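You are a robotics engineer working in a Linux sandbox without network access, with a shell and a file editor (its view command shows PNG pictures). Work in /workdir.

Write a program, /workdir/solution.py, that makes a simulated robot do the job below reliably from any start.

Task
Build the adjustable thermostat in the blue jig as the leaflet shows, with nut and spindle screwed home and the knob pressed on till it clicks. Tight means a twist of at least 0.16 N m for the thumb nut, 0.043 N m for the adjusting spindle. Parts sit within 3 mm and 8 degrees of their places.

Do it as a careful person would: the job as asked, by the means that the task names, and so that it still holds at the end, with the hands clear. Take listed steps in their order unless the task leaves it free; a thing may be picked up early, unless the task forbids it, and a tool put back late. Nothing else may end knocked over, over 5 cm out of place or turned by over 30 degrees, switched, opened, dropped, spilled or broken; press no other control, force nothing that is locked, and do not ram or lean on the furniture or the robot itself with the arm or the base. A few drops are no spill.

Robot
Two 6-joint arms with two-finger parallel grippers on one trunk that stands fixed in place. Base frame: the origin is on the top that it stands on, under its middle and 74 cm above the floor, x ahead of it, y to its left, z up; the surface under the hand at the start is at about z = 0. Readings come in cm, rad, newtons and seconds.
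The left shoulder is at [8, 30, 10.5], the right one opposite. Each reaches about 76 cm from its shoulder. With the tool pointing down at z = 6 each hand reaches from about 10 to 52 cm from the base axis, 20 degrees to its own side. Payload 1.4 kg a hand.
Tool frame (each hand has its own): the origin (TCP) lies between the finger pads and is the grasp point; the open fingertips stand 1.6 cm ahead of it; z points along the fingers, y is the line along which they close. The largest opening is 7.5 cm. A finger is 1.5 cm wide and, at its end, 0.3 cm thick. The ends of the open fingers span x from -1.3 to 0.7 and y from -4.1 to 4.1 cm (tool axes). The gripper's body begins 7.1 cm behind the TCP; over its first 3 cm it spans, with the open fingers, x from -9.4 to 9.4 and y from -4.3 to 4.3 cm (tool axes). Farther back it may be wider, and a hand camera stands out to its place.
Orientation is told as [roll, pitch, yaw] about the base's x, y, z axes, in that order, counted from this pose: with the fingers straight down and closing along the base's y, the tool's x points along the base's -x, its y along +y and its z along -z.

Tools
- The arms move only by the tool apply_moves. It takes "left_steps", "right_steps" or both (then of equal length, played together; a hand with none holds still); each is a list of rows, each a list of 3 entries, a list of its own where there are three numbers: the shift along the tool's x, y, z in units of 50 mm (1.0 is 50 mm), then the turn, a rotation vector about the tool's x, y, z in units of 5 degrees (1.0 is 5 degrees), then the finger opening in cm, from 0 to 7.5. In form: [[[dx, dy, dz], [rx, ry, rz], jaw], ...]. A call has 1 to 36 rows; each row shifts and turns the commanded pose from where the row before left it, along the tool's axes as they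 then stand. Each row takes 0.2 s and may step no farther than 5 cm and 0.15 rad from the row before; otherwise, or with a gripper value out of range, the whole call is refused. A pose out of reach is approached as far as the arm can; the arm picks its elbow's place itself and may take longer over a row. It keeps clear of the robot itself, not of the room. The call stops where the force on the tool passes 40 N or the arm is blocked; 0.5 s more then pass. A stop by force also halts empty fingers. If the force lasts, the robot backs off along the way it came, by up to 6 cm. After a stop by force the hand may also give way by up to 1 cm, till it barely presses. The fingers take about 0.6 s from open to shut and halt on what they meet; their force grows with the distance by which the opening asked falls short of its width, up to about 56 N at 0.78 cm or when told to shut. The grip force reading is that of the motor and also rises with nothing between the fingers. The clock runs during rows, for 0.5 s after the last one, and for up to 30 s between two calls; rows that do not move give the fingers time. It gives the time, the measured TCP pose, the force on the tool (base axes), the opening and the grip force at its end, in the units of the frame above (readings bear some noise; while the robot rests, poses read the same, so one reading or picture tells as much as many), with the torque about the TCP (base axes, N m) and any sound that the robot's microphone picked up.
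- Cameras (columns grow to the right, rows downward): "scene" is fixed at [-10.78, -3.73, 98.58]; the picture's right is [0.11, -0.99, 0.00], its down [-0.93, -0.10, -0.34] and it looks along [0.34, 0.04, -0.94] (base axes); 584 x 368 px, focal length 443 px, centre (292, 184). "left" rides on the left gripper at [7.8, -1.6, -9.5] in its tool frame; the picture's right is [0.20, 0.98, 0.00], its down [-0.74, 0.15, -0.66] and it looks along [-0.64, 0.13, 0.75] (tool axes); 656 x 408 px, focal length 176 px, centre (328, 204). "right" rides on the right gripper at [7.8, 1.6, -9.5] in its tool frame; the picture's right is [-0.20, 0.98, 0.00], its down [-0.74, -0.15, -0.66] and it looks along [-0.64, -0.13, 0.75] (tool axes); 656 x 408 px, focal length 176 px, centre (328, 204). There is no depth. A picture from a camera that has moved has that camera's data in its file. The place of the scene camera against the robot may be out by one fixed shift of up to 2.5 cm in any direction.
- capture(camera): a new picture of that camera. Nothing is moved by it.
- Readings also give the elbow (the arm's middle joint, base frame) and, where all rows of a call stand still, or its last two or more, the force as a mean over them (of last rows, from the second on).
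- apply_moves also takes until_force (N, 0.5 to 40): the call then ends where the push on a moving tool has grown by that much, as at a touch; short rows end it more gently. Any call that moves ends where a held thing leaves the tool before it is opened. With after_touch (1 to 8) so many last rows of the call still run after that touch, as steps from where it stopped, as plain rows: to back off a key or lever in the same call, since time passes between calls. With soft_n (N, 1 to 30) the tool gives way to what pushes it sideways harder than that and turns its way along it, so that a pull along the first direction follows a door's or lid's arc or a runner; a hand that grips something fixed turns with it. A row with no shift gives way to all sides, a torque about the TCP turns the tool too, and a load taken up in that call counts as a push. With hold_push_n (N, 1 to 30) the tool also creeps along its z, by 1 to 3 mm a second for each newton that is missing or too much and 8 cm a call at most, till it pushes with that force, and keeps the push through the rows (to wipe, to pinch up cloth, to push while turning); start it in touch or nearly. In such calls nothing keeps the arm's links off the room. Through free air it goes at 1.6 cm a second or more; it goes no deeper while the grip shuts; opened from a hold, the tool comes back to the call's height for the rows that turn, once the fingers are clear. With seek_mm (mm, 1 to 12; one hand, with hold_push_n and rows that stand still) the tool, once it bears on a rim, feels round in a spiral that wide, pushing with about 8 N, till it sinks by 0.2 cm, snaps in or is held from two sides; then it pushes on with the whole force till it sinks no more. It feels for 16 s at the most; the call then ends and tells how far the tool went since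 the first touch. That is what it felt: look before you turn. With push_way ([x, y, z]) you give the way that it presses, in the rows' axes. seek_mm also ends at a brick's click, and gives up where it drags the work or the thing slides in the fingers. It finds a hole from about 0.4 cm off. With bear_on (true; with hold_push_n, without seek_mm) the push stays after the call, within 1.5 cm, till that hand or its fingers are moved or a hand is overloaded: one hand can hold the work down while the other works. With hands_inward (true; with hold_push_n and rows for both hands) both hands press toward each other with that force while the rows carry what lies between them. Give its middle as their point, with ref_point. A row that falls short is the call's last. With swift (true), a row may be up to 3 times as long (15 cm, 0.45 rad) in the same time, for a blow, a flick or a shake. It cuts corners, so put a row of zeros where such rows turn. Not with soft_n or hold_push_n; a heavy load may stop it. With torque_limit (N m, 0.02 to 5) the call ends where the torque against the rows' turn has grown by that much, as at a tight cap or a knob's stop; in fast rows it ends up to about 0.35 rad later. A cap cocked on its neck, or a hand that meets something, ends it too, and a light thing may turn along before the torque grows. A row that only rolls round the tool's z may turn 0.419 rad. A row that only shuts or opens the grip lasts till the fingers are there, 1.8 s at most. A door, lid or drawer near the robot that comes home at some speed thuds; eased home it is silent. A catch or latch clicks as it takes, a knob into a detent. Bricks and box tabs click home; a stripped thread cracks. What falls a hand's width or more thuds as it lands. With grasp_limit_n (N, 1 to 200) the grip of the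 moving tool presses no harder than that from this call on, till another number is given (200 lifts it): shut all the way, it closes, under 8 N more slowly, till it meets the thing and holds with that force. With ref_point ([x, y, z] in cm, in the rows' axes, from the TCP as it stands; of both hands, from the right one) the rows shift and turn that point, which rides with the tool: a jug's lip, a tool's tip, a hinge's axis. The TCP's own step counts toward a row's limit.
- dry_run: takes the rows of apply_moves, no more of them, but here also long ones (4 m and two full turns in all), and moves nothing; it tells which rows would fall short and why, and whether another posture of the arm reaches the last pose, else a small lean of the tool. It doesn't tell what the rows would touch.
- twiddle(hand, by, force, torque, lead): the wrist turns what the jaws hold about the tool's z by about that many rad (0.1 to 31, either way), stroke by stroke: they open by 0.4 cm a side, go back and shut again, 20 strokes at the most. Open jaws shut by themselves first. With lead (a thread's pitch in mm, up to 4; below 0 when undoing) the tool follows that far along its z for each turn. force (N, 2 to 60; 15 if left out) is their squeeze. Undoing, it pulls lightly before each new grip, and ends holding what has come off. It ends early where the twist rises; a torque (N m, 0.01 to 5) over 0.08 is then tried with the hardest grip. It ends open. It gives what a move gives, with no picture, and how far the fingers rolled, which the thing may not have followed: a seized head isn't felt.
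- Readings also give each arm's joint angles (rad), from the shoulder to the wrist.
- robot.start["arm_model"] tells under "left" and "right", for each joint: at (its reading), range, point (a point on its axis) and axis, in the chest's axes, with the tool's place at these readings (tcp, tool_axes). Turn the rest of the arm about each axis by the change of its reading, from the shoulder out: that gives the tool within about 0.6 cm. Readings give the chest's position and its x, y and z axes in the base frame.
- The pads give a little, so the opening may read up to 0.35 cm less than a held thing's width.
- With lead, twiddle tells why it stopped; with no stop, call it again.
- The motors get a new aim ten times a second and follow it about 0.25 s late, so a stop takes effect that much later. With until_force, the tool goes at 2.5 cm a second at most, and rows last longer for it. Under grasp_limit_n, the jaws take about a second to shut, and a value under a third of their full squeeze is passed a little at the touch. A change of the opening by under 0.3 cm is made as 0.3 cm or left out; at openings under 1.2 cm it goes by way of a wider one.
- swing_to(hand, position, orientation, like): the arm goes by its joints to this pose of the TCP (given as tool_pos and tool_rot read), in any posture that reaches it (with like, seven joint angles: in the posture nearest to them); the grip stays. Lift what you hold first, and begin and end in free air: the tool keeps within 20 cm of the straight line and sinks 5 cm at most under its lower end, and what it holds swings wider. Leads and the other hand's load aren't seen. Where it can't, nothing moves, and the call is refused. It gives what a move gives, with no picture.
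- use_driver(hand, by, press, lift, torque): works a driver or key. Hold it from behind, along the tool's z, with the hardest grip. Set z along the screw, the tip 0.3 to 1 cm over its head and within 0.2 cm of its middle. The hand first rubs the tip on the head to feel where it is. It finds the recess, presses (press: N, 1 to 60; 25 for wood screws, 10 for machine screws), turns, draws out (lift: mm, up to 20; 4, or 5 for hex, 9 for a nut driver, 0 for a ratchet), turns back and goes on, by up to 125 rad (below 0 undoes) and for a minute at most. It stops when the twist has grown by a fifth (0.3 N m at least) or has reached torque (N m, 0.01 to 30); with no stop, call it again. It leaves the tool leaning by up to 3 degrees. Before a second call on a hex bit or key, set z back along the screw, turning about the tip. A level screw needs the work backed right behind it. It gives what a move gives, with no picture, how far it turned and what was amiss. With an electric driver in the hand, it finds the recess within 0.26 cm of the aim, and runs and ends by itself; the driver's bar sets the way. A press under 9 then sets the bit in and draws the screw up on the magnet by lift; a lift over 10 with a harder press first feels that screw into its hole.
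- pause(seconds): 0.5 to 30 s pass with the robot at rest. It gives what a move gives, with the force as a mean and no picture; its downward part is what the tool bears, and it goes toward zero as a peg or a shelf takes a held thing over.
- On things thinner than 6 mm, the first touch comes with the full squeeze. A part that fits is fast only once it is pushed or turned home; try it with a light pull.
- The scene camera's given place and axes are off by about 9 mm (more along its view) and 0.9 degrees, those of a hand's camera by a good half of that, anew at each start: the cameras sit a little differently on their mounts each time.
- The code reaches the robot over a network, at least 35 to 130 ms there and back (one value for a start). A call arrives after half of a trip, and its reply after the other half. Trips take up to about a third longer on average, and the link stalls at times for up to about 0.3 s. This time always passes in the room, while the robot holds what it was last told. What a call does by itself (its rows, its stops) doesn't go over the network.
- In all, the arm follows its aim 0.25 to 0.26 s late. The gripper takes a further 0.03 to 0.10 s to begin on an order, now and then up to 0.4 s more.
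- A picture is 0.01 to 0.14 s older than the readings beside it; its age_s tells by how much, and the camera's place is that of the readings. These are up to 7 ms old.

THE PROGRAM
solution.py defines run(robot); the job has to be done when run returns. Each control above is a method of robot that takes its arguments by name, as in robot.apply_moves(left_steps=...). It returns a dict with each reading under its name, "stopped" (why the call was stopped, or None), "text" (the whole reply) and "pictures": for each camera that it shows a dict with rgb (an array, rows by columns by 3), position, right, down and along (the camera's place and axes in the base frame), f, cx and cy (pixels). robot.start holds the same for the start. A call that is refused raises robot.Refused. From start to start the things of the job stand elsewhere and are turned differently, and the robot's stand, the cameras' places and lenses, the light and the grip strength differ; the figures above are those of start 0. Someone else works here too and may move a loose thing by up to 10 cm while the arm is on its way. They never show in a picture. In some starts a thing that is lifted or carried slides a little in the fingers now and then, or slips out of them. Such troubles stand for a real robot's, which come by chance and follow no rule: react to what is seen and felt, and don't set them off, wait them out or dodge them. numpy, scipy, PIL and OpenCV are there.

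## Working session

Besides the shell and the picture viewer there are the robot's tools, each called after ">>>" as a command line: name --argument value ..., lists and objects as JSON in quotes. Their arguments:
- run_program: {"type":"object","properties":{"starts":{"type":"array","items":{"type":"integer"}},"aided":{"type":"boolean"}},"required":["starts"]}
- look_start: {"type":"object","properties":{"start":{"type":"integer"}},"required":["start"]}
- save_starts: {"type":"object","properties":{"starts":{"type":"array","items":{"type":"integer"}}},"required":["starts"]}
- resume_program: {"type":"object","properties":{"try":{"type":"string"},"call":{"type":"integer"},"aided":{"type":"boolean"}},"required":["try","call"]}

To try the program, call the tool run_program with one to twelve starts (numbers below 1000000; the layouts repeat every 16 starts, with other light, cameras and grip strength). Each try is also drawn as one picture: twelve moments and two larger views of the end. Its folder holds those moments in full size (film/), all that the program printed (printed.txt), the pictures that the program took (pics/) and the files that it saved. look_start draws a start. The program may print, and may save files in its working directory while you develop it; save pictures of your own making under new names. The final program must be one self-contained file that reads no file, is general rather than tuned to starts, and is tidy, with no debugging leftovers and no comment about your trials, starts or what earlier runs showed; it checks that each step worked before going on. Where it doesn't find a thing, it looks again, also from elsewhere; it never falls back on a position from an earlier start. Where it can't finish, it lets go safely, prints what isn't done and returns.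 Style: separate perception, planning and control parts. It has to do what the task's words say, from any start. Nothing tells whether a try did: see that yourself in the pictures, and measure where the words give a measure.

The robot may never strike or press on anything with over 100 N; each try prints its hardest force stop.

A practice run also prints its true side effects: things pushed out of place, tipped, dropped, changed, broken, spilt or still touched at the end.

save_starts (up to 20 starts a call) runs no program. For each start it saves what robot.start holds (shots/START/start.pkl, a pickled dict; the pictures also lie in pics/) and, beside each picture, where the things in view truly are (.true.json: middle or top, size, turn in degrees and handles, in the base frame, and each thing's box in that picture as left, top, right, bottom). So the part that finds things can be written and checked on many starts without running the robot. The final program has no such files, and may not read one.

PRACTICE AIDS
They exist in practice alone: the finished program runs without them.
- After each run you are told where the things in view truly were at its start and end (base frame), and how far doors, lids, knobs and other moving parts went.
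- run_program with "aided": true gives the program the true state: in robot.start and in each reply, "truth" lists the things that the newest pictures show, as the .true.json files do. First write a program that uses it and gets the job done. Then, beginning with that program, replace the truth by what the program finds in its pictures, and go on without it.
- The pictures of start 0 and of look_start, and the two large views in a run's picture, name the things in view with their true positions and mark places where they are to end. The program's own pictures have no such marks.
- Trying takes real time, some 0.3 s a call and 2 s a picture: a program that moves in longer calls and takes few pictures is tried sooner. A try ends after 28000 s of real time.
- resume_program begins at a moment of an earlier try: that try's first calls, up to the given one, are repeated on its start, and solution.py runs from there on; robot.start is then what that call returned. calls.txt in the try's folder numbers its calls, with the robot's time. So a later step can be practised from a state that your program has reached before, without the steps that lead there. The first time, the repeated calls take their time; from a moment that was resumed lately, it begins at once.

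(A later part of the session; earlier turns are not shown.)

```bash
cd /workdir && sed -n 1,300p src/i_job.py
```

```text
from h_plan import *
# =============================================================================
# Planning: the job, step by step
# =============================================================================

# Each part goes over or into the mouth of a guide.  Heights count from the bracket's foot: that of the
# part's seat, that at which it is let go, and that at which it is clear of everything.
Step = collections.namedtuple("Step", "name guide mouth seat release clear")
STUD, SLEEVE, SHAFT = (STUD_X, 0, STUD_TOP), (0, 0, 2.08), (0, 0, 4.68)
STEPS = (Step("bracket", "jig", (0, 0, 2.19), 0.0, 0.0, 0.3),
         Step("bimetal", "bracket", STUD, 0.5, 0.95, 4.2),
         Step("pin", "bimetal", (CUP_X, 0, CUP_TOP), 0.67, 0.72, 2.8),
         Step("tube", "bracket", STUD, 0.64, 1.4, 4.2),
         Step("spacer", "tube", SLEEVE, 0.62, 1.5, 4.2),
         Step("copper", "tube", SLEEVE, 1.24, 1.68, 4.2),
         Step("spacer", "tube", SLEEVE, 1.36, 1.85, 4.2),
         Step("brass", "tube", SLEEVE, 1.98, 2.35, 4.2),
         Step("spacer", "tube", SLEEVE, 2.1, 2.28, 4.2),
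         Step("bridge", "bracket", STUD, 2.76, 2.9, 4.2),
         Step("washer", "bracket", STUD, 2.94, 3.4, 4.2),
         Step("nut", "bracket", STUD, 3.58, 3.7, 4.2),
         Step("spindle", "bridge", (BUSH_X, 0, BUSH_TOP), 3.0, 3.05, 4.3),
         Step("ring", "spindle", SHAFT, 5.47, 6.05, 7.2),
         Step("knob", "spindle", SHAFT, 5.87, 6.7, 7.2))
YAW_AIM = {"bracket": 0.007, "bridge": 0.012, "bimetal": 0.012, "copper": 0.02, "brass": 0.02, "tube": 0.025}
SEEN_SEATED = {"washer": 0.43, "knob": 0.5}      # the share of its edges that shows a part on its seat, if not 0.62
OFF_SEAT = np.array([0.2, 0.2, 0.4, 0.2, 0.2, 0.15])      # how a part may hang on its guide
ASIDE = 0.05 * np.array([(0, 0), (0, 0), (1, 0), (-1, 0), (0, 1), (0, -1)])      # aims, one try after the other

# A thread's pitch, the height of its part when home, that of the fingertips over the part's foot, the grip,
# and the twist in N m to be read.  The grip slips before the thread can strip.
Thread = collections.namedtuple("Thread", "pitch home bite grip twist")
THREADS = {"nut": Thread(0.08, 3.1, 0.5, 40.0, 0.25), "spindle": Thread(0.1, 2.48, 2.22, 26.0, 0.08)}
HOLD_DOWN = 6.0      # keeps the bracket in its pocket against the twist

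OVERVIEWS = np.array([(0.45, -0.44, 1.33, 1.39, np.pi / 2, 1.72), (0.18, -0.37, 1.89, 1.42, np.pi / 2, 0.63),
                      (0.14, -0.53, 1.92, 1.39, np.pi / 2, -1.0), (-0.5, -0.44, 1.5, 1.39, np.pi / 2, 0.0)])
GRIP_FORCE = 20.0
ROUGH = np.array([0.12, 0.12, 0.15, 0.03, 0.03, 0.03])
GRIPPING = np.array([0.06, 0.03, 0.05, 0.015, 0.025, 0.025])


class Mishap(Setback):
    """The load has to be gripped anew."""


class Failure(Exception):
    """The job cannot be finished."""


class Job:
    def __init__(self, robot):
        self.scene = Scene(robot)
        self.rig, self.belief, self.planner = self.scene.rig, self.scene.belief, Planner(self.scene)
        self.stack, self.last_seen, self.fallen, self.source = [], {}, set(), None

    # ---- getting about ----

    def go(self, arm, posture):
        for margin in ROUTE_MARGIN * np.array([1.0, 1.0, 0.6, 0.3]):
            route = self.planner.route(arm, posture, margin=margin)
            with contextlib.suppress(Balk):
                if route:
                    return arm.glide(route)
                way_out = self.planner.way_out(arm)
                if way_out is not None:
                    arm.glide([way_out], pace=1.5)
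        raise Setback(f"there is no clear way for the {arm.side} arm")

    def park(self, *arms):
        for arm in sorted(arms, key=lambda arm: -arm.hand.place[2]):
            if np.abs(arm.q - PARKED).max() > 0.1:
                self.go(arm, PARKED)

    def go_over(self, arm, hand, heights):
        """Takes the hand to the first of these heights over the pose that is in easy reach."""
        postures, margins = arm.posture(np.array([raised(hand, height) for height in heights]))
        self.go(arm, postures[np.argmax(np.minimum(margins, 0.06))])

    def go_and_see(self, arm, sights, distances, elevations, **wishes):
        """Takes the arm's camera to where it sees these points, if it can."""
        for _ in range(2):
            route = self.planner.viewpoint(arm, sights, distances, elevations, **wishes)
            with contextlib.suppress(Balk):
                if route:
                    arm.glide(route)
                    return True
        return False

    def rise(self, arm, height):
        """Lifts the hand straight up, at first in fine steps."""
        start = arm.hand.world
        for lift in (0.35, 0.8):
            arm.settle(arm.hand, raised(start, lift), np.array([0.06, 0.06, 0.2, 0.03, 0.03, 0.03]), 2)
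        postures, margins = arm.posture(np.array([raised(start, lift) for lift in np.linspace(0.8, height, 6)]))
        arm.glide([arm.q + postures[max(0, (margins > 0.04).sum() - 1)] - postures[0]], pace=1.0)

    def servo(self, arm, frame, goal, tolerance, watchers, tries=4):
        """Moves and looks in turn till the frame is seen to be at the goal."""
        for _ in range(tries):
            arm.settle(frame, goal(), tolerance)
            self.scene.look(*watchers)
            if (np.abs(miss_of(frame, goal())) < 1.4 * tolerance).all():
                return True
        return False

    # ---- getting to know the table ----

    def calibrate(self, arm):
        """Measures the camera's mount with the fingers held up against the wall."""
        arm.relax()
        arm.glide([arm.q - 0.35 * SHOULDER, PARKED])
        for roll in (0.0, 0.5, -0.5):
            arm.glide([PARKED + roll * WRIST_ROLL])
            fitted = 0
            for gap in (MAX_GAP, 4.0, 1.3):
                arm.open(gap)
                fitted += self.scene.fit_fingers(arm)
            if fitted > 1:
                return
        raise Setback(f"the {arm.side} camera does not show its fingers")

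    def set_up(self):
        for arm in self.rig.arms:
            self.calibrate(arm)
        views = []
        for swing, least_match in ((0.0, 0.8), (-0.2, 0.72), (0.15, 0.64), (-0.1, 0.56)):
            for arm in self.rig.arms:
                for posture in OVERVIEWS:
                    arm.glide([posture + swing * BASE_YAW])
                    views.append(self.scene.keep_view(arm))
                arm.glide([PARKED])
            if self.scene.find_scenery(views, least_match):
                return
        raise Setback("the jig, the board and the rack are not to be seen")

    def open_table(self):
        """The cells in which a part may lie within reach."""
        feet = [arm.foot for arm in self.rig.arms]
        in_reach = np.any([around(foot.place, 54.0) for foot in feet], axis=0)
        standing = footprint([*feet, self.scene.trunk]) | grown(footprint(self.scene.leaflets), 1.5)
        return in_reach & (CELLS[..., 0] > -3) & (CELLS[..., 0] < FAR_EDGE) & ~standing

    def survey(self, area, sharpness, distances, elevations):
        """Takes stills till they show the area with so many pixels to the cm, as far as the arms get."""
        stills, points, lacking = [], at_level(CELLS, 1.0), area.copy()
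        (left, right), across, few = self.rig.arms, CELLS[..., 1], min(10 / CELL ** 2, 0.2 * area.sum())
        for arm, share in ((left, across > -4), (right, across < 12), (left, across > -12)):
            while (lacking & share).any():
                crowd = cv2.GaussianBlur(np.float32(lacking & share), (0, 0), 5 / CELL) * (lacking & share)
                middle = CELLS[np.unravel_index(crowd.argmax(), crowd.shape)]
                sights = points[lacking & around(middle, 12.0)]
                if len(sights) <= few:
                    break
                share = share & ~around(middle, 6.0)
                self.park(self.rig.other(arm))
                if self.go_and_see(arm, sights[::len(sights) // 40 + 1], distances, elevations):
                    stills.append(self.scene.still(arm))
                    lacking &= stills[-1].sample(points)[1] < sharpness
        return stills

    def find_parts(self, names, area, least_score, fallen=False):
        """Looks for these parts in the area, and more closely where it is in doubt."""
        self.park(*self.rig.arms)
        known = self.scene.to_strangers
        self.scene.to_strangers = known * ~area
        try:
            stills = self.survey(area, 6.0, (18, 27), (0.9, 1.4))
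        finally:
            self.scene.to_strangers = known
        for tries_left in (2, 1, 0):
            results = [(name, *self.scene.identify(stills, name, area, least_score, fallen))
                       for name in sorted(names, key=BY_SIZE.index)]
            if not self.stack and len(names) > 1:
                self.scene.note_strangers(stills)
            doubtful = [result for result in results if result[2] and tries_left]
            for name, _, doubts in doubtful:
                for where in doubts:
                    stills += self.survey(around(carry(where, SHAPES[name].middle), 2.0), 8.0, (13, 18), (0.75, 1.15))
            names = [name for name, _, _ in doubtful]
            for part in filter(None, (part for _, part, _ in doubtful)):
                self.scene.parts.remove(part)

    def take_stock(self):
        area = self.open_table() & around(self.scene.fixtures["jig"].place - (0, 8, 0), 40.0)
        self.find_parts([step.name for step in STEPS], area, LIKELY)

    def loose(self, name):
        return next((part for part in self.scene.parts if part.name == name and part not in self.stack), None)

    def lose(self, part, fallen=True):
        """Notes that the part is no longer where it was believed to be, and whether it may have fallen over."""
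        self.scene.parts.remove(part)
        self.last_seen[part.name] = part.middle
        if fallen:
            self.fallen.add(part.name)

    def search(self, name, radius, least_score):
        """Looks for a part that has gone astray around the place where it was last."""
        count, middle = len(self.scene.parts), self.last_seen.get(name, self.foot[:3, 3])
        self.find_parts([name], self.open_table() & around(middle, radius), least_score, name in self.fallen)
        return self.scene.parts[-1] if len(self.scene.parts) > count else None

    def locate(self, name):
        """The loose part of this name, searched for farther and farther if need be."""
        for radius, least_score in ((13.0, LIKELY + 0.1), (100.0, LIKELY), (20.0, LIKELY - 0.1)):
            if radius == 20.0:
                self.fallen.add(name)
            part = self.loose(name) or self.search(name, radius, least_score)
            if part:
                return part
        raise Failure(f"the {name} is nowhere to be seen")

    # ---- places in the thermostat ----

    def guide(self, step):
        return next(thing for thing in (self.scene.fixtures["jig"], *self.stack) if thing.name == step.guide)

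    @property
    def foot(self):
        """The pose of the bracket, or of its place in the jig."""
        return self.stack[0].world if self.stack else self.scene.fixtures["jig"].world @ pose(JIG_FLOOR * UP)

    def mouth(self, step):
        """Where the guide's mouth is, in the bracket's axes."""
        return carry(inverse(self.foot) @ self.guide(step).world, step.mouth)

    def on_guide(self, step, height, aligned=False):
        """The pose of the step's part at this height; `aligned` turns it like the square tube."""
        yaw = wrap(yaw_of(inverse(self.foot) @ self.guide(step).world), np.pi / 2) if step.guide == "tube" else 0.0
        return self.foot @ pose((*self.mouth(step)[:2], height), yaw * aligned)

    def height_of(self, part):
        return carry(inverse(self.foot), part.place)[2]

    # ---- handling ----

    def pick(self, part, way):
        arm, tip = way.arm, Frame(pose(TIP * UP), way.arm.hand)
        arm.open(way.width + SPARE_GAP)
        self.go_over(arm, part.world @ way.hold, (4.0, 3.0, 2.0))
        self.belief.widen(part, spread((0.1, 0.1, 0), 0), np.eye(3))
        if part.parent is None and self.scene.shown(self.scene.look(arm), part) < 0.45:
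            self.lose(part, fallen=False)
            raise Setback(f"the {part.name} is not where it was")
        for height, tolerance in ((1.6, ROUGH), (0.7, ROUGH * [1, 0.5, 1, 1, 1, 1]), (0.0, GRIPPING)):
            self.servo(arm, tip, lambda: raised(part.world @ way.hold @ tip.local, height), tolerance, [arm], 3)
        arm.shut(GRIP_FORCE)
        if abs(arm.gap - way.width + 0.1) > min(0.3, 0.45 * way.width):
            self.lose(part)
            raise Setback(f"the fingers missed the {part.name}")
        self.source = None if part.parent else part.world
        self.take(arm, part, way.hold)
        self.scene.look(arm)
        self.rise(arm, 3.0 if self.source is not None else 5.0)

    def take(self, arm, part, hold):
        """Notes that the part is in the hand, which has squared it up between the pads."""
        twist = twist_between(hold, inverse(part.world) @ arm.hand.world) * [1, 0, 1, 1, 1, 0]
        part.parent, part.local, arm.load = arm.hand, inverse(hold @ pose(twist[:3], twist[3:])), part
        self.belief.reset(part, spread((0.08, 0.02, 0.06), (0.03, 0.03, 0.015)), arm.hand.world[:3, :3])

    def check_load(self, arm, watchers):
        """Measures anew how the load sits in the fingers."""
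        part = arm.load
        self.belief.widen(part, spread((0.03, 0.01, 0.03), (0.01, 0.015, 0.005)), arm.hand.world[:3, :3])
        fit = self.scene.look(*watchers, wary=True)
        if arm.gap < 0.12 or (fit.seen(part, faint=True) > 60 and fit.match(part, faint=True) < 0.42):
            raise Mishap(f"the {part.name} is not in the fingers as it was")

    def set_down(self, arm, goal):
        """Lays the load down at this pose, from which it may topple."""
        part = arm.load
        self.go_over(arm, goal @ inverse(part.local), (3.0, 2.0))
        with contextlib.suppress(Mishap):
            self.check_load(arm, [arm])
        for height in (1.2, 0.5, 0.05):
            self.servo(arm, part, lambda: raised(goal, height), np.array([0.05, 0.05, 0.07, 0.04, 0.04, 0.08]), [arm], 2)
        topples = not is_alike(part.name, goal, draped(part.shape, goal, [t for t in self.scene.things if t is not part]))
        self.let_go(arm, raised(part.world, goal[2, 3] - part.place[2]), 0.15, spare=2.5 if topples else 0.7)
        if topples:
            self.lose(part)
        self.rise(arm, 3.0 + part.shape.box[1, 2] / 2)
        self.scene.look(arm)

    def let_go(self, arm, where, doubt, parent=None, spare=0.7):
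        arm.open(arm.gap + spare)
        self.scene.rest(arm.load, where, doubt, doubt, parent)
        self.belief.widen(arm.load, spread((0, 0, 0.05), (0.02, 0.02, 0)))
        arm.load = None

    def watch(self, arm, sights, hands):
        """Brings the other hand's camera to where it sees these points from the side, while the arm works."""
        other, along = self.rig.other(arm), unit((arm.camera.place - sights.mean(0)) * [1, 1, 0])
        for distances in ((10, 22), (20, 32)):
            if self.go_and_see(other, sights, distances, (0.12, 0.9), company=hands,
                               merit=lambda towards: -0.8 * (towards @ along) ** 2 - 0.4 * towards[:, 2]):
                return [arm, other]
        return [arm]
```

```bash
cd /workdir && sed -n 300,600p src/i_job.py
```

```text
    def loosen(self, part):
        """Allows for what a touch may have shifted."""
        self.belief.widen(part, spread(0.02, 0.01))
        for thing in self.stack:
            play = 0.03 if thing.name == "tube" else 0.02 if thing is self.stack[-1] else 0.005
            self.belief.widen(thing, spread((0.015, 0.015, 0.004), (0.006, 0.004, play * (thing.name not in ROUND))))

    def lower(self, arm, step, goal, watchers):
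        """Takes the load from just over the guide's mouth down to where it is let go; tells whether it got there."""
        part, entry = arm.load, self.mouth(step)[2]
        rest = entry - 0.3 - step.release
        for height in np.linspace(entry - 0.3, step.release, int(rest / 0.9 + 1.8)) if rest > 0.15 else [step.release]:
            sideways = 0.035 if height > entry - 0.5 else 0.06
            tolerance = np.array([sideways, sideways, 0.07, 0.045, 0.045, 1.3 * YAW_AIM.get(part.name, 0.1)])
            arm.settle(part, goal(height), tolerance, 4)
            self.loosen(part)
            self.scene.look(*watchers)
            if self.height_of(part) > max(height + 0.17, entry - 0.3) or self.height_of(part) > height + 0.4:
                return False
        return True

    def thread_on(self, arm, step, spin):
        """Brings the load over the guide and down along it; gives the arms that watch."""
        part, entry, yaw, aside = arm.load, self.mouth(step)[2], YAW_AIM.get(step.name, 0.1), ASIDE[0]

        def goal(height):
            return self.on_guide(step, height, height > step.release) @ pose((*aside, 0)) @ spin

        def hand_at(height):
            return goal(height) @ inverse(part.local)
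        self.go_over(arm, hand_at(step.clear), (2.5, 1.8, 1.2))
        rim = carry(self.on_guide(step, entry), [(0.5 * np.cos(a), 0.5 * np.sin(a), z) for a in QUARTERS for z in (-0.3, 0.3)])
        low = part.shape.edges[part.shape.edges[:, 2] < 0.65, :3]
        sights = np.vstack([rim, carry(goal(entry + 0.2), low[::len(low) // 12])])
        watchers = self.watch(arm, sights, [hand_at(entry + 0.2), hand_at(step.release)])
        self.scene.look(*watchers)
        rough, fine = np.array([0.07, 0.07, 0.1, 0.018, 0.018, yaw]), np.array([0.025, 0.025, 0.07, 0.035, 0.035, yaw])
        self.servo(arm, part, lambda: goal(step.clear + 0.8), rough, watchers, 1)
        self.check_load(arm, watchers)
        for height in np.arange(step.clear + 0.3, entry + 0.5, -0.9):
            self.servo(arm, part, lambda: goal(height), rough, watchers, 2)
        for aside in ASIDE:
            for tries in (2, 4):
                if self.servo(arm, part, lambda: goal(entry + 0.16), fine, watchers, tries):
                    break
                if self.height_of(part) > entry + 0.6:
                    raise Mishap(f"something is in the way of the {part.name}")
            if self.lower(arm, step, goal, watchers):
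                return watchers
            self.servo(arm, part, lambda: goal(entry + 0.5), rough, watchers, 1)
            self.loosen(part)
            self.check_load(arm, watchers)
        raise Setback(f"the {part.name} does not go onto the {step.guide}")

    def mount(self, arm, step, spin):
        """Threads the load on, after a setback anew with the other hand looking from elsewhere."""
        for tries_left in (2, 1, 0):
            try:
                return self.thread_on(arm, step, spin)
            except Setback as setback:
                if isinstance(setback, Mishap) or arm.gap < 0.12 or not tries_left:
                    raise
                print(f"Trying again to thread the {step.name} on: {setback}.")
            self.park(self.rig.other(arm))
            if self.height_of(arm.load) < step.clear + 0.5:
                self.rise(arm, step.clear + 1.5 - self.height_of(arm.load))

    def press_home(self, arm, step, spin, watchers):
        """Pushes the load on, harder and harder; tells whether it has clicked."""
        part, sounds = arm.load, self.rig.sounds
        sounds.clear()
        arm.shut(200.0)
        for force in [*range(4, 37, 3)] * 2:
            hand = self.on_guide(step, max(self.height_of(part), step.seat + 0.1) - 0.05) @ spin @ inverse(part.local)
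            with contextlib.suppress(Setback):
                arm.push(part.place, force, arm.posture(hand)[0])
            self.loosen(part)
            self.scene.look(*watchers)
            if any("snap" in sound or "click" in sound for sound in sounds):
                arm.relax()
                return True
        arm.relax()
        return False

    def wind(self, arm, thread, commands, idle, stride):
        """Turns the grip along the commands, till the twist has twice been well over the idle readings."""
        taut, row = 0, 1
        while row < len(commands) and taut < 2:
            rows = commands[row:row + stride]
            twist, row = arm.trace(rows), row + stride
            rise = twist - np.median(idle) if idle else 0.0
            taut = taut + 1 if rise > thread.twist else 0
            if rise > 0.5 * thread.twist:
                stride = 1
            else:
                idle.append(twist)
        return taut == 2

    def screw_home(self, part, step):
        thread, width = THREADS[part.name], CONTACTS[part.name][0][3]

        def hand(lift=0.0):
            return self.on_guide(step, self.height_of(part) + thread.bite + TIP + lift) @ pose(rotation=TOOL_DOWN)
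        arm, turns = self.planner.stroke(hand())
        tip, top, idle = Frame(pose(TIP * UP), arm.hand), part.shape.box[1, 2] - thread.bite, []
        self.park(self.rig.other(arm))
        arm.open(width + 1.2)
        self.go_over(arm, hand() @ turns[0], top + np.array([2.0, 1.5, 1.0]))
        for lift in np.arange(top + 0.5, 0.5, -1.0):
            self.servo(arm, tip, lambda: hand(lift) @ turns[0] @ tip.local, ROUGH, [arm], 2)
        for _ in range(20):
            self.servo(arm, tip, lambda: hand() @ turns[0] @ tip.local, GRIPPING * [1, 1.3, 2, 1.7, 1, 4], [arm])
            to_go = self.height_of(part) - thread.home
            arm.shut(thread.grip)
            sinks = np.linspace(0, 0.6 * thread.pitch, len(turns))
            postures = arm.posture(np.array([hand(-sink) @ turned for sink, turned in zip(sinks, turns)]))[0]
            commands = arm.led(postures) + arm.yielding(postures, part.place, HOLD_DOWN)
            tight = self.wind(arm, thread, commands, idle, 2 if to_go < 0.16 else 4 if to_go < 0.3 else 8)
            arm.trace([arm.q - SAG])
            arm.open(width + 1.2)
            self.scene.rest(part, self.on_guide(step, thread.home + max(to_go - 0.4 * thread.pitch, -0.05)), 0.03, 0, self.stack[0])
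            self.belief.widen(part, spread((0, 0, 0.1), (0.02, 0.02, 0)))
            self.loosen(part)
            self.scene.look(arm)
            if tight and self.height_of(part) < thread.home + 0.2:
                self.rise(arm, top + 1.5)
                return True
            row = np.abs(postures[:, 5] - arm.q[5]).argmin()
            arm.trace(arm.led(arm.posture(hand(0.1) @ turns[max(row, 1)::-1])[0]))
            arm.relax()
            self.scene.look(arm)
        raise Setback(f"the {part.name} does not come tight")

    # ---- the steps ----

    def examine(self, part, views, arm):
        """Measures a part near its seat, from more sides if the views will not do; tells how well it shows."""
        seat, enough = part.world, SEEN_SEATED.get(part.name, 0.62)
        sights = carry(seat, part.shape.edges[::len(part.shape.edges) // 20, :3])
        for extra in range(4):
            if extra:
                sides = unit([(view.camera.place - part.middle) * [1, 1, 0] for view in views])
                with contextlib.suppress(Setback):
                    self.park(self.rig.other(arm))
                self.go_and_see(arm, sights, (8, 13), (0.3, 0.9),
                                merit=lambda towards: -((towards @ sides.T) ** 2).mean(1) - 0.5 * (towards @ sides.T).max(1))
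                views = views + self.scene.frozen_views(arm)
            fit = self.scene.measure(part, seat, views)
            if fit.match(part, faint=True) > enough and fit.seen(part, faint=True) > (100 if part.name == "pin" else 50):
                break
        lead = 15 + 0.12 * fit.seen(part, faint=True)
        return self.scene.relocate(part, views, fit, pose(part.middle), OFF_SEAT, lead).match(part, faint=True) / enough

    def check_seat(self, part, step, watchers):
        """Makes sure that the part sits in its place; if not, it counts as loose again."""
        shown = self.examine(part, self.scene.frozen_views(*watchers), watchers[-1])
        if shown < 0.9:
            self.lose(part)
            if self.search(part.name, 13.0, LIKELY + 0.1):
                raise Setback(f"the {part.name} has not stayed on its seat")
            if shown < 0.7:
                raise Setback(f"the {part.name} is not to be seen on its seat")
            self.scene.parts.append(part)
        miss = twist_between(self.on_guide(step, step.seat), part.world)
        yaw = 0.0 if part.name in (*ROUND, "tube") else miss[5] / (0.055 if part.name == "bimetal" else 0.09)
        if np.abs([*miss[:3] / 0.27, tilt_of(inverse(self.foot) @ part.world) / 0.11, yaw]).max() > 1:
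            raise Setback(f"the {part.name} sits askew")

    def fit_part(self, step):
        """Takes the step's part to its seat, by way of the table if one grip will not do; tells whether it is there."""
        part = self.locate(step.name)
        goal, rise = self.on_guide(step, step.release), max(step.clear, STUD_TOP) + 1.0 - step.release
        self.park(*self.rig.arms)
        way, direct = self.planner.move_for(part, goal, rise)
        if not way:
            raise Setback(f"no grip takes the {part.name} to its seat")
        arm, spin = way.arm, inverse(goal) @ way.goal
        self.pick(part, way)
        if not direct:
            self.set_down(arm, way.goal)
            return False
        watchers = self.mount(arm, step, spin)
        loose = step.name == "knob" and not self.press_home(arm, step, spin, watchers)
        self.let_go(arm, self.on_guide(step, step.seat) @ spin, 0.04, self.stack[0] if self.stack else self.scene.fixtures["jig"])
        with contextlib.suppress(Setback):
            self.rise(arm, rise + 0.5)
        if loose:
            raise Setback("the knob does not click")
        self.check_seat(part, step, watchers)
        self.stack.append(part)
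        return True

    def keep_pin(self):
        """Makes sure that the pin still stands in its cup, and sets it in anew if not."""
        pin, step = next(part for part in self.stack if part.name == "pin"), STEPS[2]
        self.stack.remove(pin)
        try:
            self.check_seat(pin, step, sorted(self.rig.arms, key=lambda arm: -np.linalg.norm(arm.foot.place - pin.place)))
            self.stack.append(pin)
        except Setback as setback:
            print(f"Setting the pin in anew: {setback}.")
            self.carry_out(step)

    def free_hands(self):
        """Puts back what a hand still holds, and lifts the hands clear of the work."""
        for arm in self.rig.arms:
            with contextlib.suppress(Setback):
                if arm.load and arm.gap > 0.12:
                    self.rise(arm, 4.5)
                    self.park(self.rig.other(arm))
                    spot = next(self.planner.free_spots(arm.load, np.eye(4), arm.load.place))
                    self.set_down(arm, pose((*spot[:2, 3], 0), yaw_of(arm.load.world)) if self.source is None else self.source)
            if arm.load:
                self.lose(arm.load)
                arm.load = None
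            with contextlib.suppress(Setback):
                if not arm.jaw:
                    arm.open(arm.gap + 0.7)
                if arm.hand.place[2] < 12:
                    self.rise(arm, 4.5)

    def persist(self, what, action):
        """Repeats an action till it works, freeing the hands after each setback."""
        self.planner.whim = 0.0
        for _ in range(9):
            try:
                if action():
                    return
            except Setback as setback:
                print(f"Trying again to {what}: {setback}.")
                self.planner.whim += 0.15
                self.free_hands()
        raise Failure(f"it was not possible to {what}")

    def carry_out(self, step):
        if step.name == "brass":      # the last moment at which the pin can be got at
            self.keep_pin()
        self.persist(f"fit the {step.name}", lambda: self.fit_part(step))
        if step.name in THREADS:
            self.persist(f"screw the {step.name} home", lambda: self.screw_home(self.stack[-1], step))

    def withdraw(self):
        self.free_hands()
        for arm in self.rig.arms * 2:
            with contextlib.suppress(Setback):
                self.park(arm)


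def run(robot):
    job, steps = Job(robot), list(STEPS)
    try:
        job.set_up()
        job.take_stock()
        while steps:
            job.carry_out(steps[0])
            steps.pop(0)
        print("The thermostat is built.")
    except (Setback, Failure) as reason:
        print(f"Stopped, as {reason}. Not done: {', '.join(step.name for step in steps)}.")
    job.withdraw()
```

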